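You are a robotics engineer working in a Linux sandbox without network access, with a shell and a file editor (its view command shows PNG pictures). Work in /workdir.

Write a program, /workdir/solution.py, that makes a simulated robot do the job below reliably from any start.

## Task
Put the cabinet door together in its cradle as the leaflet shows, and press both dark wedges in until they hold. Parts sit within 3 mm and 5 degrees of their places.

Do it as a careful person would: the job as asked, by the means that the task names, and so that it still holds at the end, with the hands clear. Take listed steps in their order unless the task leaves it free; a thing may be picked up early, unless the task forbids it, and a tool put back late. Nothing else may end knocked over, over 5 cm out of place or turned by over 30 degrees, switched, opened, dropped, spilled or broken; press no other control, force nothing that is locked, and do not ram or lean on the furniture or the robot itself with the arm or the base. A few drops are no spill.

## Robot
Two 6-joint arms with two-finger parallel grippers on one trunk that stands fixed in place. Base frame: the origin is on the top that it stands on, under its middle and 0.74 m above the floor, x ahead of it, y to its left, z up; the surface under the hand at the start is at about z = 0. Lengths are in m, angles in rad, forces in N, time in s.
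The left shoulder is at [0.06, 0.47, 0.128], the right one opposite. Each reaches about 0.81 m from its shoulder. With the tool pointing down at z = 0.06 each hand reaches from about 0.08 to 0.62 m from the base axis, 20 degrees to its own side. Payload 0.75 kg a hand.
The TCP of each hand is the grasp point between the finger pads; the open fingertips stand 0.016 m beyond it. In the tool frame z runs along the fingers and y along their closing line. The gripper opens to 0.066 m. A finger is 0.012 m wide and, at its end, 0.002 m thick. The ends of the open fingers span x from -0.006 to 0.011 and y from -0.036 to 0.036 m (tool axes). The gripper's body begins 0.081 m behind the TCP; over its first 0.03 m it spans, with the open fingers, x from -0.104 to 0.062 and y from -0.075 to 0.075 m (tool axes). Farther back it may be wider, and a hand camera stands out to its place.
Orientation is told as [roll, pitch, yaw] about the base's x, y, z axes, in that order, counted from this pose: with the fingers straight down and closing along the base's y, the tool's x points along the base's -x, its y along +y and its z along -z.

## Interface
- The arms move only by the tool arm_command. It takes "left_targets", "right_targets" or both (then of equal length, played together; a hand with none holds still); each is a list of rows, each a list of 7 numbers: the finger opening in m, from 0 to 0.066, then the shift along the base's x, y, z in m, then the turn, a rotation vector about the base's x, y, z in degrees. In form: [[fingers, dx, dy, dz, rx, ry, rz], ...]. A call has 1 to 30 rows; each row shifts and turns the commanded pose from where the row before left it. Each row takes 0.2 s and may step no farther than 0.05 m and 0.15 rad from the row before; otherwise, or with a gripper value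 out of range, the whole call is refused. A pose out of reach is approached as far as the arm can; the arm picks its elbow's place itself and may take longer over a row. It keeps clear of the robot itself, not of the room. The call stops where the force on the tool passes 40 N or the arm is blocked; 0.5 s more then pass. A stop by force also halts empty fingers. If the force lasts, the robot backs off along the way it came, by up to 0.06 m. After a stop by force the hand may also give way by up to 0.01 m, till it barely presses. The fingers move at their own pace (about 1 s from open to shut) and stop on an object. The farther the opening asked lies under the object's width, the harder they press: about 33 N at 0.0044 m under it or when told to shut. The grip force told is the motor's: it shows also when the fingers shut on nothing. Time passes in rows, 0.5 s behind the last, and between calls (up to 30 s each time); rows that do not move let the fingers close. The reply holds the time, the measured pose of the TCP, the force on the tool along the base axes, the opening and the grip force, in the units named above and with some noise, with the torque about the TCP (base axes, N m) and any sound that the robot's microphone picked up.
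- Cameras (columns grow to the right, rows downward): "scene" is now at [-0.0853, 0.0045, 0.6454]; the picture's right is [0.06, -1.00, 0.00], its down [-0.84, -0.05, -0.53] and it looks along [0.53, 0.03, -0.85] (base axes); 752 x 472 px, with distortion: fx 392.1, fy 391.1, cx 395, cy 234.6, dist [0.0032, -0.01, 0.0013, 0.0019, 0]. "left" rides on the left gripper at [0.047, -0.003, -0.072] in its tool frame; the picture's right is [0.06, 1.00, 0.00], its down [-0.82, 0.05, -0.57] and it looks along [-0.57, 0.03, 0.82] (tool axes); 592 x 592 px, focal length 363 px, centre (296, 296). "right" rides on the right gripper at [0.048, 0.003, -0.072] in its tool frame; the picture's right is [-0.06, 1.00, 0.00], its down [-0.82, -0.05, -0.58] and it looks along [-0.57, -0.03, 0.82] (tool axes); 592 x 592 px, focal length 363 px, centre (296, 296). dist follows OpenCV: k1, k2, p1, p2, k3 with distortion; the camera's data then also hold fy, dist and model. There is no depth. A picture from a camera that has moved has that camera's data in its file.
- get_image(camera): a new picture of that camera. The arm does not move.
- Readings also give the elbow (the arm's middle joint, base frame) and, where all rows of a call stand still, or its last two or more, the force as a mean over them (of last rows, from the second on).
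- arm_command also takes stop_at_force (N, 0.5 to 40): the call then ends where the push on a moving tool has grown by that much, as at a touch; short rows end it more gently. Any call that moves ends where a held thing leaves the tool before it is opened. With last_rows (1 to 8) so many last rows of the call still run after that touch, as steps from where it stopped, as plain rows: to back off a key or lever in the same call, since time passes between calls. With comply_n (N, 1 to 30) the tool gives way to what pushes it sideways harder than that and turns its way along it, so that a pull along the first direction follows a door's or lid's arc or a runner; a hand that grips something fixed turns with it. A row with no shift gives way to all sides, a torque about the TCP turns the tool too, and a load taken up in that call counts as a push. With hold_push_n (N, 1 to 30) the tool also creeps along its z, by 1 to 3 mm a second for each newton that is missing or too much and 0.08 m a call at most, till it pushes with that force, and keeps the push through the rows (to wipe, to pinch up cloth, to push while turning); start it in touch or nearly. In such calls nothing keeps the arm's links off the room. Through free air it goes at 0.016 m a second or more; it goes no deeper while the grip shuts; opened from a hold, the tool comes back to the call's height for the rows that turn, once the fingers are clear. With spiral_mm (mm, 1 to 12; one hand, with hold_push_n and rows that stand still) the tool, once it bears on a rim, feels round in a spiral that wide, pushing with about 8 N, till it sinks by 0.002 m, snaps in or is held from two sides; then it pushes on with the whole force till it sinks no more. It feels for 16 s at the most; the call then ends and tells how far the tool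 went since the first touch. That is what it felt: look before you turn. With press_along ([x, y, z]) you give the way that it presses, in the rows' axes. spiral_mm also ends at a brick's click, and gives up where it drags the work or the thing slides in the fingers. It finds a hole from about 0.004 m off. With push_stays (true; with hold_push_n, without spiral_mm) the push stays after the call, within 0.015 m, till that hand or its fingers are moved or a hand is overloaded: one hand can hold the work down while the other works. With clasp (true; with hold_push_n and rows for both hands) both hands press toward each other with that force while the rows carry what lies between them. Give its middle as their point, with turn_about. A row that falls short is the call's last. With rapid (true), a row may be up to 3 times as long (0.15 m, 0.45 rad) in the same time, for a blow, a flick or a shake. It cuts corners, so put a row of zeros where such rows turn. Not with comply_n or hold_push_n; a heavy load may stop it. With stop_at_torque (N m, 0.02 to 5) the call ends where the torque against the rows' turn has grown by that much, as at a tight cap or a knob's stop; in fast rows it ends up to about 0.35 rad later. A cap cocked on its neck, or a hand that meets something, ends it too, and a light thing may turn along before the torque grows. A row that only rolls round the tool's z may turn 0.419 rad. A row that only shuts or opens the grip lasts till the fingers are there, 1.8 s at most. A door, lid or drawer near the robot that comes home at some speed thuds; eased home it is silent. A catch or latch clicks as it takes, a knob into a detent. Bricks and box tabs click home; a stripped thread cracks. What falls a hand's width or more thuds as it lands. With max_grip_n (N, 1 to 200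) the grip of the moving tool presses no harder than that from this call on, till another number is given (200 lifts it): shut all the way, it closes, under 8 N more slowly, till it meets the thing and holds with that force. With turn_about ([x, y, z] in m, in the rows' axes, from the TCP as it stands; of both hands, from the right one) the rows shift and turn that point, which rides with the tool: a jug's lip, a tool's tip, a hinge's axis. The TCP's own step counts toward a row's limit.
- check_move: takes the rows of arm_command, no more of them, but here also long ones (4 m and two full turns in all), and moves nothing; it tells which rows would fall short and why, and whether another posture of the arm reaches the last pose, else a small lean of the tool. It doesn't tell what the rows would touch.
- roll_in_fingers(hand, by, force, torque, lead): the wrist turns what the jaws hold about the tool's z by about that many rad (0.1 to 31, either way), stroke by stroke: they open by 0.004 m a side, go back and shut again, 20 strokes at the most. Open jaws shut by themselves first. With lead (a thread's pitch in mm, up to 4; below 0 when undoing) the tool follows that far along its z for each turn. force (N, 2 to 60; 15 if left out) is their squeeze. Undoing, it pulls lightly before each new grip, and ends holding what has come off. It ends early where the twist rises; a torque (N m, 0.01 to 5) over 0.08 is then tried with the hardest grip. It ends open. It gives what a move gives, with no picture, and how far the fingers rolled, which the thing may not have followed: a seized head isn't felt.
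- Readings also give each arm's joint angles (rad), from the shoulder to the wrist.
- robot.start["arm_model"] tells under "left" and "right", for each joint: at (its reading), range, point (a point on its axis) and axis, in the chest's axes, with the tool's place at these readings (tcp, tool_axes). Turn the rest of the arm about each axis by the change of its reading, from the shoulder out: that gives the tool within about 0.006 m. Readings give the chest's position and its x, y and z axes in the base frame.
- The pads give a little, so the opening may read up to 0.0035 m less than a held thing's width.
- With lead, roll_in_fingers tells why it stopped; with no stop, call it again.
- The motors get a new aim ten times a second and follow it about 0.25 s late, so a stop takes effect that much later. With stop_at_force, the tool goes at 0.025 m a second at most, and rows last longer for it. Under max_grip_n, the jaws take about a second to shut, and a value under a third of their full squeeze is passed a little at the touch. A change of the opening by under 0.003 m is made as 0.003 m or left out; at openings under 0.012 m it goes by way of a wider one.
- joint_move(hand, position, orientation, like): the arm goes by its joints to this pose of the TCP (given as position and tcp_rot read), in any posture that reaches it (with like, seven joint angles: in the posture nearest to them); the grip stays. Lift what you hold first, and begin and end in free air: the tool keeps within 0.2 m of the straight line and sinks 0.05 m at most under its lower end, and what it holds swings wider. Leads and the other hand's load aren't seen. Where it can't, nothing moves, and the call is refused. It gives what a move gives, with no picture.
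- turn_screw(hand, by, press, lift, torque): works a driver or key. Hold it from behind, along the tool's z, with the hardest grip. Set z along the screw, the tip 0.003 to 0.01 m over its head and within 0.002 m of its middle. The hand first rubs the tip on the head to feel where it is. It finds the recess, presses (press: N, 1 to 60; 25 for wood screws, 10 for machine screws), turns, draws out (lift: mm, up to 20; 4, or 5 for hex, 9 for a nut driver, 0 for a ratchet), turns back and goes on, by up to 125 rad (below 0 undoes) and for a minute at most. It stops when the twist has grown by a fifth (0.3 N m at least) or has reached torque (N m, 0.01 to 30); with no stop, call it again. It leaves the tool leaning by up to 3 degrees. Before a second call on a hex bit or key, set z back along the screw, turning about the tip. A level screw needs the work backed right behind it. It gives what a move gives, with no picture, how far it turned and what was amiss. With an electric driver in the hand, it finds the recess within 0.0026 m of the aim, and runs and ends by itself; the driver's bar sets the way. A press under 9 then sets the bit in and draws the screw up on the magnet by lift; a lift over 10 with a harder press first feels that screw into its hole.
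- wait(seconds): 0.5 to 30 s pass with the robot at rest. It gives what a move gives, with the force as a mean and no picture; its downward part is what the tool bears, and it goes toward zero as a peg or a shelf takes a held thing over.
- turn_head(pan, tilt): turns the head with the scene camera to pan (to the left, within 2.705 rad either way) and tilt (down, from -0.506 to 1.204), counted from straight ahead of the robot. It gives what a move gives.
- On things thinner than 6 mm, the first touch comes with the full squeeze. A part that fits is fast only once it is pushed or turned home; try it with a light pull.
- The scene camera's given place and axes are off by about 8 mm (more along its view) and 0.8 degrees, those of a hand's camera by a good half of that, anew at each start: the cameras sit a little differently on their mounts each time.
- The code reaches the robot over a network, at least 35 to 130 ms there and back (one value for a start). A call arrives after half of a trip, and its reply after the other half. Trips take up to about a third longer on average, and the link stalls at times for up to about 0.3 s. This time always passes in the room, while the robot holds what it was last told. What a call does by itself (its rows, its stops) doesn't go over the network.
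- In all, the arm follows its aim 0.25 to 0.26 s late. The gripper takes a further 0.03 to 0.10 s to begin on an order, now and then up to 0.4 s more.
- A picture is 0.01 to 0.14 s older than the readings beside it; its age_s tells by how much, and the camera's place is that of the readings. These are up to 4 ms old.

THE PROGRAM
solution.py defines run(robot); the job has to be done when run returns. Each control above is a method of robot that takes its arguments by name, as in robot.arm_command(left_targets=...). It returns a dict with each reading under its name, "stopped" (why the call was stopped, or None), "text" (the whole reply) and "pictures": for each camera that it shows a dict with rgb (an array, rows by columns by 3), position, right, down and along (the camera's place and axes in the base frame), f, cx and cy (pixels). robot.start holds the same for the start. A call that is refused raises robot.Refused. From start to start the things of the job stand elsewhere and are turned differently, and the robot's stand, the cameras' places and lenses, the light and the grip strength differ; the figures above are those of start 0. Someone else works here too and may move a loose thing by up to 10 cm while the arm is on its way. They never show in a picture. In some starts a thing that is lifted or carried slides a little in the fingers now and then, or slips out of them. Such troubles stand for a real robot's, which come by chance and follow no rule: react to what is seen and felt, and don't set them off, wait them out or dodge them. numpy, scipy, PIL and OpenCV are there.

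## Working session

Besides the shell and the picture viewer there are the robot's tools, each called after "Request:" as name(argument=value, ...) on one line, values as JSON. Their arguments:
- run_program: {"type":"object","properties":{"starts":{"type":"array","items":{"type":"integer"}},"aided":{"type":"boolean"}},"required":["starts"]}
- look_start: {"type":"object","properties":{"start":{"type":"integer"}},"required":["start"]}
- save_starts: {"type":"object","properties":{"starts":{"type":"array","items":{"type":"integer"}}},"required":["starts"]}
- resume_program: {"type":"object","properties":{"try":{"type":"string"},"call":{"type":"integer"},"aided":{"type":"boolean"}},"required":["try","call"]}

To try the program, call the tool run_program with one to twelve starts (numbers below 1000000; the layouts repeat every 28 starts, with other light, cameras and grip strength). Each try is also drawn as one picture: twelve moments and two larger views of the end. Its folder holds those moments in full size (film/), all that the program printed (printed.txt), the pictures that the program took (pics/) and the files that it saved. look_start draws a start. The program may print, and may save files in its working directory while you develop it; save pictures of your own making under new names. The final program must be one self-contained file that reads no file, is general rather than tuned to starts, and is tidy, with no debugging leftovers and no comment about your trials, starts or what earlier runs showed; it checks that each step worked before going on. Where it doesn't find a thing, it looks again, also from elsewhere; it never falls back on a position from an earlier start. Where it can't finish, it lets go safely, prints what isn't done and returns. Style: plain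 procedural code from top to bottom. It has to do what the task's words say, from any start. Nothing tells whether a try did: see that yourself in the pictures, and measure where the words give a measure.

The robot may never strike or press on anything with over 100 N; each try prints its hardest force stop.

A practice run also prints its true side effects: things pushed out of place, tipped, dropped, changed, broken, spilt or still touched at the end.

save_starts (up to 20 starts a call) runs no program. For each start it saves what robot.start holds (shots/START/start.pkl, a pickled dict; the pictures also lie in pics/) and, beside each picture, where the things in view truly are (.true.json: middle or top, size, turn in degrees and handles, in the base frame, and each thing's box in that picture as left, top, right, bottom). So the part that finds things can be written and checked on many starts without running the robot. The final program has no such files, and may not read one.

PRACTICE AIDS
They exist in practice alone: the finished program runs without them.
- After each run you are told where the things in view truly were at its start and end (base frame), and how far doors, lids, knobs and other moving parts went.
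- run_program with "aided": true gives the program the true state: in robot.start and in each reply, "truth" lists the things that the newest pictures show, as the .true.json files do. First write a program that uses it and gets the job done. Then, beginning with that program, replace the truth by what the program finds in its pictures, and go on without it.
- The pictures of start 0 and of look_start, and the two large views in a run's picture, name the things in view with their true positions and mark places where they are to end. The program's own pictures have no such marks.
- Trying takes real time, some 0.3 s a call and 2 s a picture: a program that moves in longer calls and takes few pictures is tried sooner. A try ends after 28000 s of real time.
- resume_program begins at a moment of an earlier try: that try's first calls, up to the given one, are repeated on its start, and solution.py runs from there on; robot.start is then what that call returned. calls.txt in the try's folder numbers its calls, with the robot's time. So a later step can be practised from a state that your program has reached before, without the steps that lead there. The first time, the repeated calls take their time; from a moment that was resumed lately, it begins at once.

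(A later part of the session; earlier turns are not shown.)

```bash
cd /workdir; cat src/h_carry.py
```

```text
# ---------------------------------------------------------------- choosing holds

HOVER = 0.012           # above the height at which a part begins to enter
HAND_OVER = 1.2         # its cost against that of awkward holds
HOPELESS = 6.0          # the cost of a hold that is hardly worth trying

# Per kind: its leading points; the heights above its seat at which they pass a rim, at which it is checked
# and at which it is let go; how far it is lifted at first; how far from its middle and how hard it is pushed home.
FITS = {"rail": {"tips": [(0, 0, -RAIL_END)], "rims": (0.044, 0.035),
                 "check": 0.0, "release": 0.0, "lift": 0.065, "push": (0, 15)},
        "panel": {"tips": [(0, -0.06, -0.068), (0, 0.06, -0.068)], "rims": (0.173, 0.129, 0.009),
                  "check": 0.02, "release": 0.02, "lift": 0.065, "push": (0.015, 15)},
        "upper stile": {"tips": [(0, -PITCH, -0.0225), (0, PITCH, -0.0225)], "rims": (0.044, 0.035, 0.008),
                        "check": 0.0, "release": 0.0, "lift": 0.065, "push": (0.1, 20)},
        "wedge": {"tips": [(0, 0, -WEDGE_END)], "rims": (0.0305,),
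                  "check": 0.018, "release": 0.01, "lift": 0.042, "push": (0, 30)}}
FITS["end rail"] = FITS["middle rail"] = FITS["rail"]


def lift_for(thing):
    return np.array([0, 0, FITS[thing["kind"]]["lift"]])


def seats_for(job, kind):
    """The poses in the door that are still free for this kind of part."""
    ends = [shift(y=-PITCH, z=RAIL_HEIGHT), turn(z=np.pi) @ shift(y=-PITCH, z=RAIL_HEIGHT)]
    wedge = shift(y=0.1685, z=DOOR_TOP - 0.0065)
    seats = {"rail": ends + [shift(z=RAIL_HEIGHT)], "end rail": ends, "middle rail": [shift(z=RAIL_HEIGHT)],
             "panel": [shift(y=side * PITCH / 2, z=PANEL_HEIGHT) for side in (1, -1)],
             "upper stile": [shift(z=UPPER_HEIGHT)], "wedge": [wedge, turn(z=np.pi) @ wedge]}[kind]
    taken = [thing["seat"][:3, 3] for thing in job["things"].values() if thing["state"] == "placed"]
    return [seat for seat in (job["jig"] @ seat for seat in seats)
            if all(length(seat[:3, 3] - place) > 0.01 for place in taken)]


def cheapest(plans):
    return min(plans, key=lambda plan: plan["cost"], default=None)


def shunned(arm, tools):
    """A cost for tool poses that are like those in which this arm has failed."""
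    unlike = [((tools - failed)[:, :3] ** 2).sum(1) @ [2, 2, 2, 1500] for failed in arm["failed"]]
    return 0.8 * np.exp(-np.reshape(unlike, (len(unlike), len(tools)))).sum(0)


def holds(arm, tools, widths, way, bodies):
    """Those of the tool poses that the arm can come in to and can carry from along way.

    Gives their numbers, their postures (backed off, at the part, half way, at the end of the way) and costs.
    """
    chains = np.stack([tools @ shift(z=-BACK_OFF), tools, shift(*way / 2) @ tools, shift(*way) @ tools], 1)
    index, joints, cost = reachable(arm, chains)
    room = np.full(len(index), ROOM)
    for stage in (1, 0, 2, 3):
        for width in np.unique(widths):
            alive = (room > 0.001) & (widths[index] == width)
            if alive.any():
                room[alive] = np.minimum(room[alive], room_for(arm, joints[alive, stage], bodies, width + 0.01))
    kept = room > 0.001
    return index[kept], joints[kept], (cost + shunned(arm, tools[index]) + 90 * np.maximum(0.008 - room, 0))[kept]


def seat_holds(job, arm, name, seat, tools, widths):
    """Like holds, for putting the part into this seat; the tool poses are given in the seat's frame."""
    fit = FITS[job["things"][name]["kind"]]
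    return holds(arm, seat @ shift(z=fit["release"]) @ tools, widths,
                 seat[:3, 2] * (fit["rims"][0] + HOVER - fit["release"]), bodies_of(job, name))


def good_grasps(job, arm, name):
    """The grasps with which this arm could put the part into a free seat, with their widths and costs."""
    kind = job["things"][name]["kind"]
    tools, widths, costs = GRASPS[kind]
    good = []
    for seat in seats_for(job, kind):
        index, _, cost = seat_holds(job, arm, name, seat, tools, widths)
        good += [(flip @ tools[index], widths[index], costs[index] + cost) for flip in SYMMETRIES[kind]]
    return [np.concatenate(part) for part in zip(*good)]


def some_of(costs, count, rng):
    """Numbers of the cheapest and of some others."""
    order = np.argsort(costs)
    return np.r_[order[:count // 3], rng.permutation(order[count // 3:])[:count - count // 3]].astype(int)


def partners(grasps, tool, width, count, rng):
    """Those of the grasps with which a second hand can take the part from this hold."""
    index = np.nonzero(grasps[0][:, :3, 2] @ tool[:3, 2] < 0.4)[0]
    index = index[some_of(grasps[2][index], count, rng)]
    tools, widths, costs = (part[index] for part in grasps)
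    apart = np.zeros(len(index))
    for each in np.unique(widths):
        apart[widths == each] = hands_apart(tools[widths == each], each, tool, width)
    kept = apart > 0.002
    return tools[kept], widths[kept], (costs + 60 * np.maximum(0.012 - apart, 0))[kept]


def plan_pick(job, name, onward=True):
    """The cheapest way to pick the part up, counting the hand-overs on its way into the door, or None."""
    thing, rng = job["things"][name], job["rng"]
    good = {hand: good_grasps(job, arm, name) if onward else GRASPS[thing["kind"]] for hand, arm in job["arms"].items()}
    plans = []
    for hand, arm in job["arms"].items():
        for direct, (tools, widths, costs) in ((True, good[hand]), (False, GRASPS[thing["kind"]])):
            index, joints, cost = holds(arm, thing["pose"] @ tools, widths, lift_for(thing), bodies_of(job, name))
            cost = cost + costs[index] + rng.uniform(0, 0.05, len(index))
            for k in some_of(cost, 3 if direct else 60, rng):
                total = cost[k] + (0 if direct else HAND_OVER)
                if total > min((plan["cost"] for plan in plans), default=np.inf):
                    continue
                if not direct:
                    after = partners(good[OTHER[hand]], tools[index[k]], widths[index[k]], 200, rng)[2]
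                    total += after.min(initial=3 * HAND_OVER)
                plans.append({"cost": total, "arm": arm, "grasp": tools[index[k]], "width": widths[index[k]],
                              "joints": joints[k]})
    return cheapest(plans)


def midair(job, arm, count):
    """Poses for the held part out in the open, with the arm's postures there and backed off, and their costs."""
    frames = np.tile(np.eye(4), (count, 1, 1))
    frames[:, :3, :3] = Rotation.from_quat(job["rng"].normal(size=(count, 4))).as_matrix()
    frames[:, :3, 3] = job["rng"].uniform((0.12, -0.15, 0.26), (0.4, 0.15, 0.44), (count, 3))
    tools = frames @ inverse(arm["grip"])
    index, joints, cost = reachable(arm, np.stack([tools, tools @ shift(z=-BACK_OFF)], 1))
    return frames[index], joints, cost + 0.15 * np.abs(joints[:, 0] - arm["joints"]) @ LEVERS


def plan_hand_over(job, giver, grasps):
    """Where the other hand can take the held part with one of these grasps, or None."""
    taker, rng = job["arms"][OTHER[giver["hand"]]], job["rng"]
    tools, widths, costs = partners(grasps, inverse(giver["grip"]), giver["width"], 600, rng)
    if not len(tools):
        return None
    frames, joints, cost = midair(job, giver, 12000)
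    grasp = np.argsort(costs)[(rng.random(len(frames)) ** 2 * len(tools)).astype(int)]
    takes = frames @ tools[grasp]
    index, other_joints, other_cost = reachable(taker, np.stack([takes @ shift(z=-BACK_OFF), takes], 1))
    bodies, load = bodies_of(job, giver["held"]), load_of(job, giver)
    for k in np.argsort(cost[index] + other_cost + costs[grasp[index]])[:150]:
        giving, taking = joints[index[k]], other_joints[k]
        if (room_for(giver, giving, bodies + arm_bodies(taker, taking[1])[3:], OPEN, load).min() > ROOM
                and room_for(taker, taking, bodies + arm_bodies(giver, giving[0])[3:], OPEN).min() > ROOM):
            return {"giving": giving[0], "joints": taking, "grasp": tools[grasp[index[k]]],
                    "width": widths[grasp[index[k]]], "arm": taker}
    return None


# ---------------------------------------------------------------- taking parts

def widest(arm, joints, width, bodies):
    """An opening that leaves room both round a part of this width and to the bodies."""
    openings = np.minimum(width + np.array([0.024, 0.018, 0.014, 0.01]), OPEN)
    rooms = [min(room_for(arm, joints, bodies, opening).min(), (opening - width) / 2) for opening in openings]
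    return openings[int(np.argmax(np.round(rooms, 3)))]


def back_off(job, arm):
    steer(job, arm, tool_of(arm) @ shift(z=-BACK_OFF))


def close_on(job, name, plan):
    """Goes in from the backed-off pose and shuts the fingers on the part; backs off again if that fails."""
    arm, opening = plan["arm"], plan["arm"]["opening"]
    goal = job["things"][name]["pose"] @ plan["grasp"]
    settle(job, arm, goal @ shift(z=-0.03), tries=1)
    for back in (0.02, 0.01, 0):
        steer(job, arm, goal @ shift(z=-back))
        if length(difference(goal @ shift(z=-back), tool_of(arm))[:3]) > 0.006:
            break
    else:
        if settle(job, arm, goal, tries=3) < 0.004:
            set_fingers(job, arm, 0)
            call(job, "wait", seconds=0.5)
            if -0.0045 < arm["width"] - plan["width"] < 0.003 and arm["width"] > 0.003:
                return
            set_fingers(job, arm, opening)
    back_off(job, arm)
    raise RuntimeError(f"the fingers did not get hold of the {job['things'][name]['kind']}")


def check_unmoved(thing, before, grasp, leeway=1):
    change = difference(thing["pose"] @ grasp, before @ grasp) / leeway
    if length(change[:3]) > 0.01 or length(change[3:]) > 0.15:
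        raise RuntimeError(f"the {thing['kind']} has shifted")


def pick(job, name, plan):
    arm, thing = plan["arm"], job["things"][name]
    thing["misses"] += 1
    arm["failed"].append(thing["pose"] @ plan["grasp"])
    set_fingers(job, arm, widest(arm, plan["joints"][:2], plan["width"], bodies_of(job, name)))
    travel(job, arm, plan["joints"][0])
    before = thing["pose"]
    if refit(job, name, singly(job, "scene", arm["hand"]), spread_of(0.002, 0.015)) < 1:
        lose(job, name)
    check_unmoved(thing, before, plan["grasp"])
    close_on(job, name, plan)
    arm.update(held=name, grip=inverse(plan["grasp"]))
    arm["failed"].pop()
    thing.update(state="held", misses=0)
    steer(job, arm, shift(*lift_for(thing)) @ tool_of(arm))
    measure_held(job, arm, *singly(job, "scene", arm["hand"]))


def hand_over(job, giver, plan):
    taker, name = plan["arm"], giver["held"]
    park(job, taker)
    travel(job, giver, plan["giving"])
    set_fingers(job, taker, plan["width"] + 0.016)
    planned = job["things"][name]["pose"]
    measure_held(job, giver, *singly(job, giver["hand"], "scene"))
    check_unmoved(job["things"][name], planned, plan["grasp"])
    travel(job, taker, plan["joints"][0])
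    measure_held(job, giver, *singly(job, taker["hand"]))
    close_on(job, name, plan)
    giver["held"] = None
    taker.update(held=name, grip=inverse(plan["grasp"]))
    set_fingers(job, giver, giver["width"] + 0.012)
    back_off(job, giver)
    measure_held(job, taker, *singly(job, "scene", taker["hand"]))
    park(job, giver)


def door_to_come(job, kind):
    """The parts that will stand in the cradle by the time that this kind of part is wanted."""
    kinds = ("rail", "panel") if kind == "upper stile" else ("rail",)
    return [(SHAPES[each], seat) for each in kinds for seat in seats_for(job, each)]


def room_round(job, name, frames, margin):
    """For each of these poses of a part, its distance from the other things and the door to come, less the margin."""
    thing = job["things"][name]
    rim = load_balls(SHAPES[thing["kind"]], pose())
    bodies = bodies_of(job, name) + door_to_come(job, thing["kind"]) + POLE + list(map(base_of, job["arms"].values()))
    return gaps_to(bodies, placed_balls(frames[:, :3, :3], frames[:, :3, 3], rim), rim[:, 3] + margin)


def prospect(job, name, frame):
    """What it would cost to take the part on to the door from this pose."""
    moved = {**job, "things": {**job["things"], name: {**job["things"][name], "pose": frame}}}
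    plan = plan_pick(moved, name) or plan_scoop(moved, name)
    return min(plan["cost"], HOPELESS) if plan else HOPELESS


def set_down(job, arm):
    """Lays the held part on a free spot of the table, where it can be taken again beside the growing door.

    Where the hold allows no pose in which the part would rest, it is let go as low as can be.
    """
    name, rng, count = arm["held"], job["rng"], 12000
    thing = job["things"][name]
    shape = SHAPES[thing["kind"]]
    rests = np.array([pose()] if thing["kind"] == "upper stile" else
                     [turn(*way * np.pi / 2) for way in np.vstack([np.eye(3)[:2], -np.eye(3)[:2]])])
    frames = rests[rng.integers(len(rests), size=count)]
    tilted = rng.random(count) < 0.4
    tilts = Rotation.from_rotvec(rng.normal(size=(count, 3)) * 0.4 * tilted[:, None]).as_matrix()
    frames[:, :3, :3] = about(2, rng.uniform(-np.pi, np.pi, count)) @ tilts @ frames[:, :3, :3]
    frames[:, :2, 3] = rng.uniform((0.05, -0.3), (0.55, 0.4), (count, 2))
    frames[:, 2, 3] = -(frames[:, 2, :3] @ np.vstack(shape["solids"]).T).min(1)
    room = room_round(job, name, frames, 0.012)
    frames, tilted, room = frames[room > 0], tilted[room > 0], room[room > 0]
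    index, joints, cost = holds(arm, frames @ inverse(arm["grip"]), np.full(len(frames), arm["width"] + 0.01),
                                lift_for(thing), bodies_of(job, name) + door_to_come(job, thing["kind"]))
    if not len(index):
        raise RuntimeError(f"there is no free spot for the {thing['kind']}")
    cost = (cost - 30 * room[index] + 0.5 * np.abs(joints[:, 1] - arm["joints"]) @ LEVERS
            + tilted[index] * (8 + 50 * frames[index, 2, 3]))
    best = min(some_of(cost, 12 if thing["kind"] == "wedge" else 6, rng),
               key=lambda k: 0.5 * cost[k] + prospect(job, name, frames[index[k]]))
    frame, joints = frames[index[best]], joints[best]
    park(job, job["arms"][OTHER[arm["hand"]]])
    travel(job, arm, joints[-1])
    settle(job, arm, shift(z=0.008) @ frame @ inverse(arm["grip"]), tries=1)
    steer(job, arm, shift(z=-0.003) @ frame @ inverse(arm["grip"]))
    arm["held"] = None
    thing.update(state="loose", pose=frame, moves=thing["moves"] + 1)
    set_fingers(job, arm, widest(arm, joints[:2], arm["width"], bodies_of(job, name)))
    back_off(job, arm)
    if refit(job, name, singly(job, arm["hand"], "scene"), spread_of(0.002, 0.015)) < 1:
        lose(job, name)


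# ---------------------------------------------------------------- telling the grooved edges

def edge_points(kind, side):
    """Rows of points across one edge of a rail or stile: its two rims, and between them where a groove would be."""
    runs = np.linspace(-0.052, 0.052, 21)
    if kind == "upper stile":
        runs = np.sign(runs + 0.001) * (0.025 + 2 * np.abs(runs))
    points = np.array([[(x, side * 0.0225, run) for x in (-0.007, -0.0025, 0, 0.0025, 0.007)] for run in runs])
    return points[..., [0, 2, 1]] if kind == "upper stile" else points


def show_edge(job, arm, points):
    """Turns this edge of the held part to the scene camera, and gives the picture."""
    frames, joints, cost = midair(job, arm, 12000)
    sights = np.einsum("nij,ni->nj", frames[:, :3, :3], job["scene"][0][:3, 3] - frames[:, :3, 3])
    far = np.linalg.norm(sights, axis=1)
    sights /= far[:, None]
    facing = sights @ unit(points.mean((0, 1)))
    cost = cost + 4 * far + 3 * np.abs(np.abs(sights[:, 0]) - 0.45) + 9 * np.maximum(0.6 - facing, 0)
    best = np.argsort(cost)[:250]
    best = best[room_for(arm, joints[best, 0], obstacles_for(job, arm), arm["width"], load_of(job, arm)) > ROOM]
    if not len(best):
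        raise RuntimeError("the part can't be turned to the camera")
    for k in best:
        view = {**job["scene lens"], "pose": job["scene"][0], "robot": arm_bodies(arm, joints[k, 0])}
        shown = showing(view, apply(frames[k], points).reshape(-1, 3), []).reshape(-1, 5).all(1)
        cost[k] += 10 * max(0.55 - shown.mean(), 0)
    travel(job, arm, joints[best[cost[best].argmin()], 0])
    views = pictures(job, "scene")
    measure_held(job, arm, views)
    return views[0]


def groove_contrast(job, name, view, points):
    """How much the middle of this edge differs in brightness from its rims."""
    points = apply(job["things"][name]["pose"], points.reshape(-1, 3))
    shown = showing(view, points, bodies_of(job, name)).reshape(-1, 5).all(1)
    light = np.log(colours_at(view, project(view, points)[0]).mean(1) + 4).reshape(-1, 5)[shown]
    if len(light) < 5:
        return None
    light = np.median(light - light[:, [0, 4]].mean(1, keepdims=True), 0)
    return np.abs(light[1:4]).max() - abs(light[0])


def read_grooves(job, arm):
    """Finds out which edges of the held part have a groove: that tells the rails apart, and a stile's underside."""
    name = arm["held"]
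    thing, grooved = job["things"][name], {}
    for side in (1, -1):
        points = edge_points(thing["kind"], side)
        for _ in range(4):
            contrast = groove_contrast(job, name, show_edge(job, arm, points), points)
            if contrast is not None and not 0.12 < contrast < 0.3:
                grooved[side] = contrast >= 0.3
                break
    stile, both = thing["kind"] == "upper stile", all(grooved.values())
    kind = "upper stile" if stile else "middle rail" if both else "end rail"
    if len(grooved) < 2 or not any(grooved.values()) or (stile and both) or not seats_for(job, kind):
        raise RuntimeError(f"the {thing['kind']}'s grooves can't be made out")
    if not grooved[-1 if stile else 1]:
        arm["grip"] = arm["grip"] @ (turn(y=np.pi) if stile else turn(z=np.pi))
    thing.update(kind=kind, pose=tool_of(arm) @ arm["grip"], tumbled=False)


# ---------------------------------------------------------------- working with the fingertips

FINGERTIP = np.array([0.005, 0.0, 0.017])


def touches(job, name, spot, way):
    """The ways to set the shut fingertips on this spot of a part, down its z, and to move them along way."""
    tools = spot @ np.array([turn(x=np.pi) @ turn(z=roll) @ turn(y=lean) @ shift(*-FINGERTIP)
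                             for roll in np.radians(np.arange(0, 360, 15)) for lean in (0, 0.2, -0.2, 0.4, -0.4)])
    plans = []
    for hand, arm in job["arms"].items():
        index, joints, cost = holds(arm, tools, np.zeros(len(tools)), way, bodies_of(job, name))
        cost = cost + 4 * (1 + tools[index, :3, 2] @ spot[:3, 2]) + length(SHOULDER[hand] - spot[:3, 3])
        plans += [{"cost": cost[k], "arm": arm, "tool": inverse(spot) @ tools[index[k]], "joints": joints[k], "way": way}
                  for k in range(len(index))]
    return plans


def feel_down(job, arm, touch, deepest):
    """Lowers the fingertips in short steps, from just above this tool pose, until they bear on something."""
    settle(job, arm, shift(z=0.005) @ touch, [FINGERTIP], (1, 1, 0.3))
    for _ in range(12):
        before = apply(tool_of(arm), FINGERTIP)[2]
        sunk = apply(touch, FINGERTIP)[2] - before
        steer(job, arm, shift(z=-sunk - 0.005) @ touch)
        if before - apply(tool_of(arm), FINGERTIP)[2] < 0.001 or sunk > deepest:
            return


def drag(job, name):
    """Draws a lying part along the table with the fingertips, toward more room for the hands."""
    thing = job["things"][name]
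    thing["moves"] += 1
    place = thing["pose"][:3, 3]
    depth = cast([(SHAPES[thing["kind"]], thing["pose"])], place + [0, 0, 1], np.array([[0, 0, -1.0]]))[0][0]
    spot = shift(*place + [0, 0, 1 - depth])
    ways = np.array([(far * np.cos(angle), far * np.sin(angle), 0)
                     for angle in np.arange(16) * np.pi / 8 for far in (0.04, 0.09, 0.15)])
    room = np.array([room_round(job, name, np.array([shift(*way * share) @ thing["pose"] for way in ways]),
                                0.02 * (share == 1)) for share in np.linspace(0, 1, 7)])
    costs = (-60 * room[-1] + 4 * np.linalg.norm((place + ways - job["jig"][:3, 3]) * [1, 0.6, 0], axis=1)
             + job["rng"].uniform(0, 0.3 * thing["moves"], len(ways)))
    free = (room[1:-1].min(0) > np.minimum(room[0], 0.005) - 0.002) & (room[-1] > -0.02) & on_table(place + ways, 0.08)
    plans = []
    for k in np.argsort(costs):
        plan = free[k] and len(plans) < 14 and cheapest(touches(job, name, spot, ways[k]))
        if plan:
            cost = plan["cost"] + 0.5 * costs[k] + prospect(job, name, shift(*ways[k]) @ thing["pose"])
            plans.append({**plan, "cost": cost})
    if not plans:
        raise RuntimeError(f"the {thing['kind']} lies where the fingers can't take it")
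    plan = cheapest(plans)
    arm, touch = plan["arm"], spot @ plan["tool"]
    set_fingers(job, arm, 0)
    travel(job, arm, plan["joints"][0])
    try:
        feel_down(job, arm, touch, 0.006)
        steer(job, arm, shift(*plan["way"]) @ shift(z=-0.003) @ tool_of(arm))
    finally:
        thing["pose"] = shift(*plan["way"]) @ thing["pose"]
        steer(job, arm, shift(z=BACK_OFF) @ tool_of(arm))
    park(job, arm)
    thing.update(state="lost", misses=0)


def plan_scoop(job, name):
    """How to get one finger under the rim of a fallen panel, which is too wide for the jaws; or None."""
    if job["things"][name]["kind"] != "panel":
        return None
    frame = job["things"][name]["pose"]
    up = np.array([np.copysign(1, frame[2, 0]), 0, 0])
    options = []
    for inward, half in (((0, 0, 1), 0.068), ((0, 0, -1), 0.068), ((0, 1, 0), 0.0605), ((0, -1, 0), 0.0605)):
        for roll, pitch, depth, opening in itertools.product(
                (1, -1), np.radians((0, 10, 20, 29, 33)), (0.008, 0.014, 0.025, 0.045), (0.035, OPEN)):
            rim = pose(np.array([np.cross(roll * up, inward), roll * up, inward]).T, -half * np.array(inward))
            grasp = rim @ shift(*[0, 0, depth] - FINGERTIP)
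            under = rim @ turn(x=roll * pitch) @ shift(*[0, roll * (opening / 2 - 0.0006), depth] - FINGERTIP)
            outside = shift(*np.multiply(inward, -depth - 0.015)) @ under
            raised = under @ shift(y=roll * max(2 * half * np.sin(pitch) - opening / 2, 0))
            chain = frame @ np.array([shift(*0.035 * up) @ outside, outside, under, raised])
            options.append({"tools": np.array([*chain, shift(z=0.065) @ chain[-1]]), "opening": opening, "grasp": grasp,
                            "cost": pitch - 40 * depth + 0.5 * abs(inward[1])})
    plans = []
    for arm in job["arms"].values():
        for index, joints, cost in zip(*reachable(arm, np.array([option["tools"] for option in options]))):
            option = options[index]
            room = room_for(arm, joints, bodies_of(job, name), option["opening"], floor=-0.003).min()
            if room > 0.002:
                cost += option["cost"] + shunned(arm, option["tools"][2:3])[0]
                plans.append({**option, "arm": arm, "joints": joints, "cost": cost})
    return cheapest(plans)


def scoop(job, name, plan):
    """Slides the lower finger under the panel's rim, tips the panel up with it and shuts the jaws."""
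    arm, thing = plan["arm"], job["things"][name]
    thing["misses"] += 1
    arm["failed"].append(plan["tools"][2])
    set_fingers(job, arm, plan["opening"])
    travel(job, arm, plan["joints"][0])
    before = thing["pose"]
    if refit(job, name, singly(job, "scene", arm["hand"]), spread_of(0.002, 0.015)) < 1:
        lose(job, name)
    check_unmoved(thing, before, plan["grasp"])
    above, outside, under, raised, lifted = thing["pose"] @ inverse(before) @ plan["tools"]
    if min(apply(outside, FINGERTIP + [0, side * plan["opening"] / 2, 0])[2] for side in (1, -1)) < 0.007:
        feel_down(job, arm, outside, 0.008)
        under, raised = shift(z=tool_of(arm)[2, 3] - outside[2, 3] - 0.001) @ np.array([under, raised])
    else:
        settle(job, arm, outside)
    steer(job, arm, under)
    steer(job, arm, under @ shift(z=0.002))
    steer(job, arm, raised)
    set_fingers(job, arm, 0)
    call(job, "wait", seconds=0.5)
    if arm["width"] < 0.004:
        set_fingers(job, arm, plan["opening"])
        back_off(job, arm)
        lose(job, name)
    arm["failed"].pop()
    arm.update(held=name, grip=inverse(plan["grasp"]))
    thing.update(state="held", misses=0)
    steer(job, arm, lifted)
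    measure_held(job, arm, *singly(job, arm["hand"], "scene"))
```

```bash
cd /workdir; cat src/i_job.py; cat dev/z_debug.py
```

```text
# ---------------------------------------------------------------- putting parts in

def plan_put(job, arm):
    """The best seat for the part as it is held now, or None."""
    kind = job["things"][arm["held"]]["kind"]
    flips = np.array(SYMMETRIES[kind])
    plans = []
    for seat in seats_for(job, kind):
        index, joints, cost = seat_holds(job, arm, arm["held"], seat, flips @ inverse(arm["grip"]),
                                         np.full(len(flips), arm["width"]))
        plans += [{"cost": cost[k], "seat": seat, "flip": flips[index[k]], "joints": joints[k]}
                  for k in range(len(index))]
    return min(plans, key=lambda plan: plan["cost"] + 3 * length(plan["seat"][:3, 3] - SHOULDER[arm["hand"]])
               * (kind == "wedge"), default=None)


def watch(job, arm, name, frame, points, keep_off=()):
    """Takes the free hand to where its camera best adds to the scene camera in placing these points of a part."""
    body, others, marks = (SHAPES[job["things"][name]["kind"]], frame), bodies_of(job, name), jig_points(job)
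    scene = {**job["scene lens"], "pose": job["scene"][0], "robot": arm_bodies(job["arms"][OTHER[arm["hand"]]])}
    known = np.linalg.inv(spread_of(0.003, 0.03)) + sharpness(scene, body, others) / 4
    points = apply(frame, points)
    carries = np.array([carried_to(frame[:3, 3], point)[:3] for point in points])

    def liking(view, joints):
        doubt = carries @ np.linalg.inv(known + sharpness(view, body, others)) @ np.swapaxes(carries, 1, 2)
        blur = np.einsum("nii,i->", doubt, [1, 1, 0.2]) / len(points) + 0.0002 ** 2
        return 0.5 * showing(view, marks, bodies_of(job)).mean() - 0.6 * np.log(blur)

    around = np.vstack([points + offset for offset in job["rng"].normal(size=(16, 3)) * [0.006, 0.008, 0.006]])
    for near in 0.4 * np.ptp(around, axis=0).max() + np.array([0.13, 0.22, 0.33]):
        views = look_at(job, arm, around + [0, 0, 0.012], (near, near + 0.11), liking, [name], keep_off)
        if views:
            break
    return views


def height_of(thing):
    """How far the part's leading points are above their seat."""
    tips = np.array(FITS[thing["kind"]]["tips"])
    return apply(inverse(thing["seat"]) @ thing["pose"], tips)[:, 2] - tips[:, 2]


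def wiggle(job, arm, thing, height, radius):
    """Moves the part round in small circles while it bears lightly on what has stopped it."""
    twist = radius / PITCH if thing["kind"] == "upper stile" else 0
    follow(job, arm, [thing["seat"] @ shift(radius * np.cos(angle) * (not twist or angle < 7), radius * np.sin(angle), height)
                      @ turn(z=twist * np.cos(angle) * (angle > 7)) @ inverse(arm["grip"])
                      for angle in np.arange(17) * np.pi / 4] + [thing["seat"] @ shift(z=height) @ inverse(arm["grip"])])


def lower(job, arm, thing, stop):
    """Lowers the lined-up part to this height, or as far as it goes without force."""
    fit = FITS[thing["kind"]]
    height, stalls = height_of(thing).mean(), 0
    while height > stop + 0.001 and stalls < 3:
        near_rim = any(-0.003 < height - rim < 0.012 for rim in fit["rims"])
        aim = max(height - (0.005 if near_rim else 0.01), stop - 0.002)
        edge_toward(job, arm, thing["seat"] @ shift(z=aim) @ inverse(arm["grip"]), apply(arm["grip"], fit["tips"]),
                    (1, 1, 0.7), False)
        if height - height_of(thing).mean() < 0.3 * (height - aim):
            stalls += 1
            if height > stop + 0.003:
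                wiggle(job, arm, thing, aim, 0.0005 + 0.0012 * stalls)
        elif height - height_of(thing).mean() > 0.004:
            stalls = 0
        height = height_of(thing).mean()


def lowest_free(job, arm, name):
    """How low the held part can be taken before the hand comes too near the door."""
    thing = job["things"][name]
    heights = np.arange(FITS[thing["kind"]]["release"], 0.003, -0.002)
    tools = np.reshape([thing["seat"] @ shift(z=height) @ inverse(arm["grip"]) for height in heights], (-1, 4, 4))
    joints = postures(arm["hand"], tools, arm["errors"])[int(arm["joints"][4] < 0)]
    free = [np.isfinite(at).all() and room_for(arm, at, bodies_of(job, name), arm["width"] + 0.01)[0] > 0.003
            for at in joints]
    return min(heights[np.cumprod(free) > 0], default=FITS[thing["kind"]]["release"])


def draw_out(job, arm):
    """Lifts the held part straight up if it stands in the door."""
    thing = job["things"][arm["held"]]
    for seat in seats_for(job, thing["kind"]):
        place = apply(inverse(seat), thing["pose"][:3, 3])
        rise = FITS[thing["kind"]]["rims"][0] + HOVER - place[2]
        if length(place[:2]) < 0.015 and 0.008 < rise < 0.2:
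            steer(job, arm, shift(z=rise) @ tool_of(arm))


def put(job, arm, plan):
    """Lines the held part up over its seat, lowers it in and lets go."""
    name, watcher = arm["held"], job["arms"][OTHER[arm["hand"]]]
    thing, seat = job["things"][name], plan["seat"]
    fit = FITS[thing["kind"]]
    tips, above = fit["tips"], seat @ shift(z=fit["rims"][0] + 0.004)
    arm["grip"] = arm["grip"] @ plan["flip"]
    thing["seat"] = seat
    park(job, watcher)
    travel(job, arm, plan["joints"][-1])
    planned = thing["pose"]
    views = watch(job, watcher, name, planned, tips, [body for at in plan["joints"] for body in arm_bodies(arm, at)])
    measure_held(job, arm, pictures(job, arm["hand"]), views + pictures(job, "scene"))
    check_unmoved(thing, planned, inverse(arm["grip"]), 2)
    for attempt in range(3):
        for _ in range(4):
            settle(job, arm, above @ inverse(arm["grip"]), apply(arm["grip"], tips), (1, 1, 0.3))
            before = thing["pose"]
            measure_held(job, arm, pictures(job, watcher["hand"], "scene"))
            if np.abs(apply(before, tips) - apply(thing["pose"], tips)).max() < 0.001:
                break
        lower(job, arm, thing, fit["check"])
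        measure_held(job, arm, pictures(job, watcher["hand"], "scene"))
        astray = (apply(thing["pose"], tips) - apply(seat, tips)) @ seat[:3, :2]
        if height_of(thing).max() < fit["check"] + 0.006 and np.abs(astray).max() < 0.005:
            break
        draw_out(job, arm)
    else:
        arm["failed"].append(seat @ shift(z=fit["release"]) @ inverse(arm["grip"]))
        raise RuntimeError(f"the {thing['kind']} doesn't go in")
    lower(job, arm, thing, lowest_free(job, arm, name))
    arm["held"] = None
    thing.update(state="placed", pushes=0, puts=thing["puts"] + 1, pose=seat @ shift(z=height_of(thing).mean() / 2))
    set_fingers(job, arm, widest(arm, plan["joints"][:2], arm["width"], bodies_of(job, name)))
    back_off(job, arm)
    check_placed(job, name, pictures(job, *HANDS, "scene"))


def check_placed(job, name, views):
    """Measures how high a part stands in the door. One that has left its slot counts as loose again."""
    thing = job["things"][name]
    thing["pose"] = thing["seat"] @ shift(z=max(height_of(thing).mean(), 0))
    doubt = own_spread(thing["seat"], np.array([0.0005, 0.0007, 0.003]), np.array([0.015, 0.005, 0.005]))
    if refit(job, name, [[view for view in views if view.get("fitted")]], doubt) < 1:
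        lose(job, name)
    if not in_slot(thing):
        thing["state"] = "loose"
        raise RuntimeError(f"the {thing['kind']} stands askew")


def push_home(job, name):
    """Presses on the top of a placed part, on the side that stands higher, with the shut fingertips."""
    thing = job["things"][name]
    fit = FITS[thing["kind"]]
    top = np.r_[0, fit["push"][0] * np.sign(fit["tips"][height_of(thing).argmax()][1]), SHAPES[thing["kind"]]["high"][2]]
    thing["pushes"] += 1
    plan = cheapest(touches(job, name, pose(thing["seat"][:3, :3], apply(thing["pose"], top)), np.zeros(3)))
    if not plan:
        raise RuntimeError(f"the {thing['kind']} can't be reached from above")
    arm, watcher = plan["arm"], job["arms"][OTHER[plan["arm"]["hand"]]]
    park(job, watcher)
    set_fingers(job, arm, 0)
    travel(job, arm, plan["joints"][0])
    views = watch(job, watcher, name, thing["pose"], [top], [body for at in plan["joints"] for body in arm_bodies(arm, at)])
    check_placed(job, name, views + pictures(job, arm["hand"], "scene"))
    touch, snaps = pose(thing["seat"][:3, :3], apply(thing["pose"], top)) @ plan["tool"], job["snaps"]
    try:
        feel_down(job, arm, touch, height_of(thing).max() + 0.003)
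        for share in (0.5, 0.8, 1, 1, 0.9 + 0.1 * thing["pushes"], 0.3):
            press(job, arm, FINGERTIP, np.array([0, 0, -fit["push"][1] * share]))
    finally:
        thing["fast"] |= job["snaps"] > snaps
        steer(job, arm, shift(z=BACK_OFF) @ touch)
    thing["pose"] = shift(z=-height_of(thing).mean() / 2) @ thing["pose"]
    check_placed(job, name, pictures(job, *HANDS, "scene"))


def seated(thing):
    """Whether the part is down in its seat, and a wedge also has snapped fast."""
    if thing["state"] != "placed" or thing["kind"] == "wedge":
        return thing["state"] == "placed" and thing["fast"] and height_of(thing).max() < 0.0035
    return height_of(thing).mean() < 0.0025 and height_of(thing).max() < 0.0035


# ---------------------------------------------------------------- the job

STEPS = [["rail 1", "rail 2", "rail 3"], ["panel 1", "panel 2"], ["upper stile"], ["wedge 1", "wedge 2"]]
ROUNDS = 70             # of work on the door, of which about 22 are needed if nothing goes wrong


def lying_on(job, name):
    """The loose things that would be lifted along with this one."""
    thing = job["things"][name]
    points = apply(thing["pose"], SHAPES[thing["kind"]]["points"])
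    lifted = np.vstack([points + [0, 0, lift] for lift in (0.008, 0.02, 0.035)])
    return [other for other, loose in job["things"].items()
            if other != name and loose["state"] == "loose" and loose["pose"][2, 3] > thing["pose"][2, 3] - 0.005
            and loose["kind"] in RAILS and within(SHAPES["rail"], apply(inverse(loose["pose"]), lifted), -0.002).any()]


def hemmed_in(job, name):
    """Whether the growing door would keep the hands from taking this part well."""
    thing = job["things"][name]
    tools, widths, costs = GRASPS[thing["kind"]]
    around, least = bodies_of(job, *(other for other in LOOSE if other != "leaflet")), []
    for bodies in (around, around + door_to_come(job, thing["kind"])):
        found = [holds(arm, thing["pose"] @ tools, widths, lift_for(thing), bodies) for arm in job["arms"].values()]
        least.append(min((cost + costs[index]).min(initial=9) for index, _, cost in found))
    return least[1] > least[0] + 0.4


def in_the_way(job):
    """Whether the upper stile should be moved aside now, before the door grows beside it."""
    stile = job["things"]["upper stile"]
    return stile["moves"] < 2 and not lying_on(job, "upper stile") and hemmed_in(job, "upper stile")


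def take_one(job, names):
    """Picks up one of the named parts: the uppermost first, and before others one that the door would hem in."""
    things = job["things"]
    order = sorted(names, key=lambda name: 0.01 * things[name]["misses"] + len(lying_on(job, name))
                   - things[name]["pose"][2, 3] - 0.03 * (things[name]["kind"] in RAILS and hemmed_in(job, name)))
    for name in order:
        lying = things[name]["pose"][2, 3] < 0.025
        plan = not (lying and things[name]["misses"] > 2) and plan_pick(job, name)
        if plan:
            return pick(job, name, plan)
        plan = things[name]["misses"] < 5 and plan_scoop(job, name)
        if plan:
            return scoop(job, name, plan)
    drag(job, order[0])


def deliver(job, arm):
    """Puts the held part into the door, after handing it over where this hold won't do."""
    name, thing = arm["held"], job["things"][arm["held"]]
    draw_out(job, arm)
    if thing["kind"] == "rail" or (thing["kind"] == "upper stile" and thing["tumbled"]):
        read_grooves(job, arm)
    for _ in range(5):
        taker = job["arms"][OTHER[arm["hand"]]]
        plan = plan_put(job, arm)
        if plan and plan["cost"] < HAND_OVER:
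            return put(job, arm, plan)
        better = plan_hand_over(job, arm, good_grasps(job, taker, name))
        if plan and not better:
            return put(job, arm, plan)
        if not better and thing["kind"] != "wedge":
            better = plan_hand_over(job, arm, GRASPS[thing["kind"]])
        if not better:
            break
        hand_over(job, arm, better)
        arm = taker
    set_down(job, arm)
    raise RuntimeError(f"no hold was found with which the {thing['kind']} can be put in")


def plan_relay(job, name, waiting):
    """How to take a wedge on from its slot to the other one, where the next wedge would be hard to bring."""
    thing = job["things"][name]
    if thing["kind"] != "wedge" or thing["pushes"] or not waiting:
        return None
    onward, direct = plan_pick(job, name), plan_pick(job, waiting[0])
    if not onward or (direct and direct["cost"] < onward["cost"] + 0.4):
        return None
    places = [frame[:3, 3] for frame in (thing["seat"], seats_for(job, "wedge")[0])]
    nearer = [np.argmin(np.linalg.norm(np.subtract(places, point), axis=1))
              for point in (job["things"][waiting[0]]["pose"][:3, 3], SHOULDER[onward["arm"]["hand"]])]
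    return onward if nearer == [0, 1] else None


def unfinished(thing):
    """Whether there is still something to be tried with this part."""
    tried_all = thing["state"] == "placed" and thing["pushes"] >= 3 and (thing["puts"] >= 3 or thing["fast"])
    return not seated(thing) and not tried_all


def build_door(job):
    """Does the next thing toward the finished door. Gives True once there is nothing more to do."""
    things = job["things"]
    holder = next((arm for arm in job["arms"].values() if arm["held"]), None)
    if not holder and any(thing["state"] == "lost" for thing in things.values()):
        check_loose(job)
    step = next((names for names in STEPS if any(unfinished(things[name]) for name in names)), [])
    proud = [name for name in step if things[name]["state"] == "placed" and unfinished(things[name])]
    waiting = [name for name in step if things[name]["state"] != "placed"]
    if holder and holder["held"] not in step:
        set_down(job, holder)
    elif holder:
        deliver(job, holder)
    elif proud and things[proud[0]]["pushes"] >= 3:
        things[proud[0]]["state"] = "loose"
    elif proud:
        relay = plan_relay(job, proud[0], waiting)
        if relay:
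            park(job, job["arms"][OTHER[relay["arm"]["hand"]]])
            pick(job, proud[0], relay)
        else:
            push_home(job, proud[0])
    elif waiting:
        if check_loose(job):
            return False
        aside = things["upper stile"]["state"] == "loose" and "upper stile" not in step and in_the_way(job)
        plan = aside and plan_pick(job, "upper stile", onward=False)
        if plan:
            pick(job, "upper stile", plan)
        else:
            take_one(job, waiting)
    return not (holder or step) and not check_loose(job)


def clear_hands(job):
    for arm in job["arms"].values():
        if arm["held"]:
            draw_out(job, arm)
            set_down(job, arm)
    for arm in job["arms"].values():
        park(job, arm)
    return True


def persist(job, step, most):
    """Repeats a step until it tells that its work is done, and begins it anew after a trouble."""
    for _ in range(most):
        try:
            for arm in job["arms"].values():
                if not arm["held"] and arm["opening"] == 0 and arm["width"] > 0.003:
                    set_fingers(job, arm, arm["width"] + 0.012)
            if step(job):
                return True
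        except RuntimeError as trouble:
            print(f"Trouble: {trouble}.")
    return False


def run(robot):
    job = begin(robot)
    if persist(job, find_jig, 3) and persist(job, survey, 3):
        persist(job, build_door, ROUNDS)
    clear = persist(job, clear_hands, 5)
    missing = [name for names in STEPS for name in names if name not in job["things"] or not seated(job["things"][name])]
    print(f"Not done: {', '.join(missing)}." if missing else "The door is together and both wedges hold.")
    if not clear:
        print("Not done: taking the hands clear.")

# ================= debug layer =================
import pickle,time,traceback,sys,warnings
np.set_printoptions(precision=2,suppress=True,linewidth=220)
LOG=open('log.txt','w');DB={'n':0,'clock':0,'depth':0,'views':[],'calls':[],'job':None,'t0':time.time(),'truth':None}
def log(*a): print('%4d %6.1f'%(DB['n'],DB['clock']),' '*DB['depth'],*a,file=LOG,flush=True)
def mm(d): return '[%s|%s]'%(' '.join('%.1f'%x for x in d[:3]*1000),' '.join('%.1f'%x for x in np.degrees(d[3:])))
class Wrap:
    def __init__(s,r): s.r=r;s.start=r.start;s.Refused=r.Refused
    def __getattr__(s,k):
        def f(**a):
            DB['n']+=1
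            try: rep=getattr(s.r,k)(**a)
            except s.Refused as e: DB['n']-=1;log('REFUSED',k,str(e)[:200]);raise
            DB['clock']=rep.get('clock',DB['clock'])
            if rep.get('truth'): DB['truth']=rep['truth']
            if k!='get_image':
                DB['calls'].append((DB['n'],k,a,{x:y for x,y in rep.items() if x not in('pictures','text','truth')},{h:(m['aim'].copy(),m['lead'].copy()) for h,m in DB['job']['arms'].items()} if DB['job'] else None))
                if rep['stopped']: log('STOPPED',k,rep['stopped'])
                t=[l for l in rep['text'].split('\n') if any(w in l.lower() for w in ('sound','heard','click','thud','short'))]
                if t: log('TEXT',' '.join(t)[:200])
            return rep
        return f
def traced(name,show=lambda *a,**k:'',after=None,check=False):
    f=globals()[name]
    def g(*a,**k):
        if check: checkpoint(name)
        log(name,show(*a,**k));DB['depth']+=1
        try:
            r=f(*a,**k)
            if after: log('->',after(r,*a,**k))
            return r
        except RuntimeError as e: raise
        finally: DB['depth']-=1
    globals()[name]=g
def checkpoint(name):
    job=DB['job'];pickle.dump({k:v for k,v in job.items() if k!='robot'},open('ck_%04d.pkl'%DB['n'],'wb'));dump()
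def dump(): pickle.dump({'views':DB['views'],'calls':DB['calls']},open('log.pkl','wb'))
NAME={id(s):k for k,s in SHAPES.items()}
_fit_camera,_snap,_fit_body,_begin,_run=fit_camera,snap,fit_body,begin,run
def fit_camera(view,fixed,others,start,doubt,rng):
    r=_fit_camera(view,fixed,others,start,doubt,rng);DB['cam']='s%.2f n%d %s'%(r['support'],r['count'],mm(difference(r['pose'],start)));return r
def snap(job,camera):
    DB['cam']='';v=_snap(job,camera);v['n']=DB['n'];log('snap',camera,DB['cam'],'' if v.get('fitted') else 'UNFIT')
    DB['views'].append({**{k:x for k,x in v.items() if k not in('image','robot')},'camera':camera,'robot':[(NAME[id(s)],T) for s,T in v['robot']],'things':{k:dict(t) for k,t in job['things'].items()}});return v
def fit_body(views,shape,others,start,doubt,rng):
    r=_fit_body(views,shape,others,start,doubt,rng);DB.setdefault('fits',[]).append((views[0].get('n'),r['support'],r['worth'],r['count']));return r
_refit=refit
def refit(job,name,groups,doubt):
    DB['fits']=[];t=job['things'][name];b=t['pose'];r=_refit(job,name,groups,doubt);views=sum(groups,[])
    log('refit',name,r,' '.join('%d:s%.2f w%.2f n%d'%max([f for f in DB['fits'] if f[0]==g[0]['n']],key=lambda f:f[1]+f[2]) for g in groups if g),'moved',mm(difference(t['pose'],b)),('seat '+mm(difference(inverse(t['seat'])@t['pose'],pose()))) if 'seat' in t else t['pose'][:3,3]*1000)
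    for v in DB['views'][-4:]:
        if v['n'] in [u['n'] for u in views]: v['things'][name]=dict(t)
    return r
def begin(robot):
    if RESUME:
        job=pickle.load(open(RESUME,'rb'));job.setdefault('snaps',0);[a.setdefault('failed',[]) for a in job['arms'].values()];[t.setdefault(k,0) for t in job['things'].values() for k in('misses','moves','pushes','puts','fast','tumbled')];job['robot']=robot;DB['n']=int(RESUME[-8:-4])
        globals().update(find_jig=lambda j:True,survey=lambda j:True)
    else: job=_begin(robot)
    DB['job']=job;return job
def desc(g): return 'cl%s ap%s pin%s'%('xyz'[np.abs(g[:3,1]).argmax()],np.round(g[:3,2],1),np.round(apply(g,PINCH)*1000).astype(int))
traced('find_jig',after=lambda r,job:job['jig'][:2,3]*1000);traced('survey',after=lambda r,job:[a['errors']*1000 for a in job['arms'].values()])
traced('find',lambda v,s,*a:NAME[id(s)],lambda r,*a:r and 'score %.2f s%.2f w%.2f n%d %s'%(r['score'],r['support'],r['worth'],r['count'],r['pose'][:3,3]*1000))
traced('take_one',lambda job,n,**k:n);traced('deliver');traced('set_down')
traced('pick',lambda job,n,p:'%s %s %s cost %.1f'%(n,p['arm']['hand'],desc(p['grasp']),p['cost']))
traced('hand_over',lambda job,g,p:'to %s %s'%(p['arm']['hand'],desc(p['grasp'])))
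traced('close_on',after=lambda r,job,n,p:'width %.4f'%p['arm']['width'])
traced('put',lambda job,a,p:'%s %s seat %s cost %.1f'%(a['held'],a['hand'],p['seat'][:3,3]*1000,p['cost']))
traced('push_home',lambda job,n:n);traced('lower');traced('check_placed')
traced('groove_contrast',after=lambda r,*a:r)
traced('settle',after=lambda r,*a,**k:'%.1f'%(r*1000))
_steer,_press=steer,press
def steer(job,arm,goal,*a,**k):
    b=difference(goal,tool_of(arm));_steer(job,arm,goal,*a,**k);log('steer',arm['hand'][0],mm(b),'miss',mm(difference(tool_of(arm),goal)),'F',arm['force'].round(0))
_edge=edge_toward
def edge_toward(job,arm,goal,pts,*a):
    e=lambda:((apply(tool_of(arm),pts)-apply(goal,pts))*1000).round(1).tolist();b=e();r=_edge(job,arm,goal,pts,*a)
    if r: log('edge',b,'->',e(),'F',arm['force'].round(0))
    return r
traced('wiggle',lambda j,a,t,h,r:'%.1f'%(h*1000),lambda r,j,a,t,*x:height_of(t)*1000)
def press(job,arm,p,f):
    b=tool_of(arm);_press(job,arm,p,f);log('press',f,'moved',mm(difference(tool_of(arm),b)),'F',arm['force'].round(0))
_build=build_door
class Done(Exception): pass
def build_door(job):
    checkpoint('fit')
    if STOP_AFTER and seated(job['things'][STOP_AFTER]): raise Done
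    try: return _build(job)
    except RuntimeError as e:
        DB['troubles']=DB.get('troubles',0)+1;log('TROUBLE',e)
        if DB['troubles']>TROUBLES: print('stop:',e);raise Done
        raise
def truth_near(T):
    t=min(DB['truth'] or [],key=lambda t:length(t['centre']-T[:3,3]),default=None)
    return t and 'truth %s %s tilt %.0f yaw %.0f'%(t['name'],np.round((t['centre']-T[:3,3])*1000,1),t['tilt'],t['yaw'])
traced('find',lambda *a:'',lambda r,*a:r and truth_near(r['pose']))
traced('feel_down',after=lambda r,job,arm,*a:apply(tool_of(arm),FINGERTIP)*1000)
traced('recall',lambda job,n,v:n,lambda r,job,n,v:r and job['things'][n]['state'])
traced('drag',lambda job,n:n);traced('scoop',lambda job,n,p:'%s %s %s cost %.1f open %.3f'%(n,p['arm']['hand'],desc(p['grasp']),p['cost'],p['opening']),lambda r,job,n,p:p['arm']['width'])
def drop_now(job):
    arm=[a for a in job['arms'].values() if a['held']][0];log('TEST DROP');arm['opening']=.066
    try: send(job,arm,[arm['aim']])
    except RuntimeError: pass
    n=arm['held']
    if n: arm['held']=None;job['things'][n].update(state='lost',tumbled=True)
    raise RuntimeError('test drop')
_pick=pick
def pick(job,name,plan):
    _pick(job,name,plan)
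    if name in DROP:
        d=DROP.pop(name);arm=plan['arm']
        steer(job,arm,shift(z=d[2])@tool_of(arm));steer(job,arm,shift(*d[:2])@tool_of(arm)@turn(x=d[3]));drop_now(job)
def run(robot):
    try: _run(Wrap(robot))
    except Done: pass
    except Exception: traceback.print_exc(file=LOG);print(traceback.format_exc()[-600:])
    checkpoint('end');log('end');print('calls',DB['n'],'clock %.0f real %.0f cpu %.0f'%(DB['clock'],time.time()-DB['t0'],time.process_time()))
```

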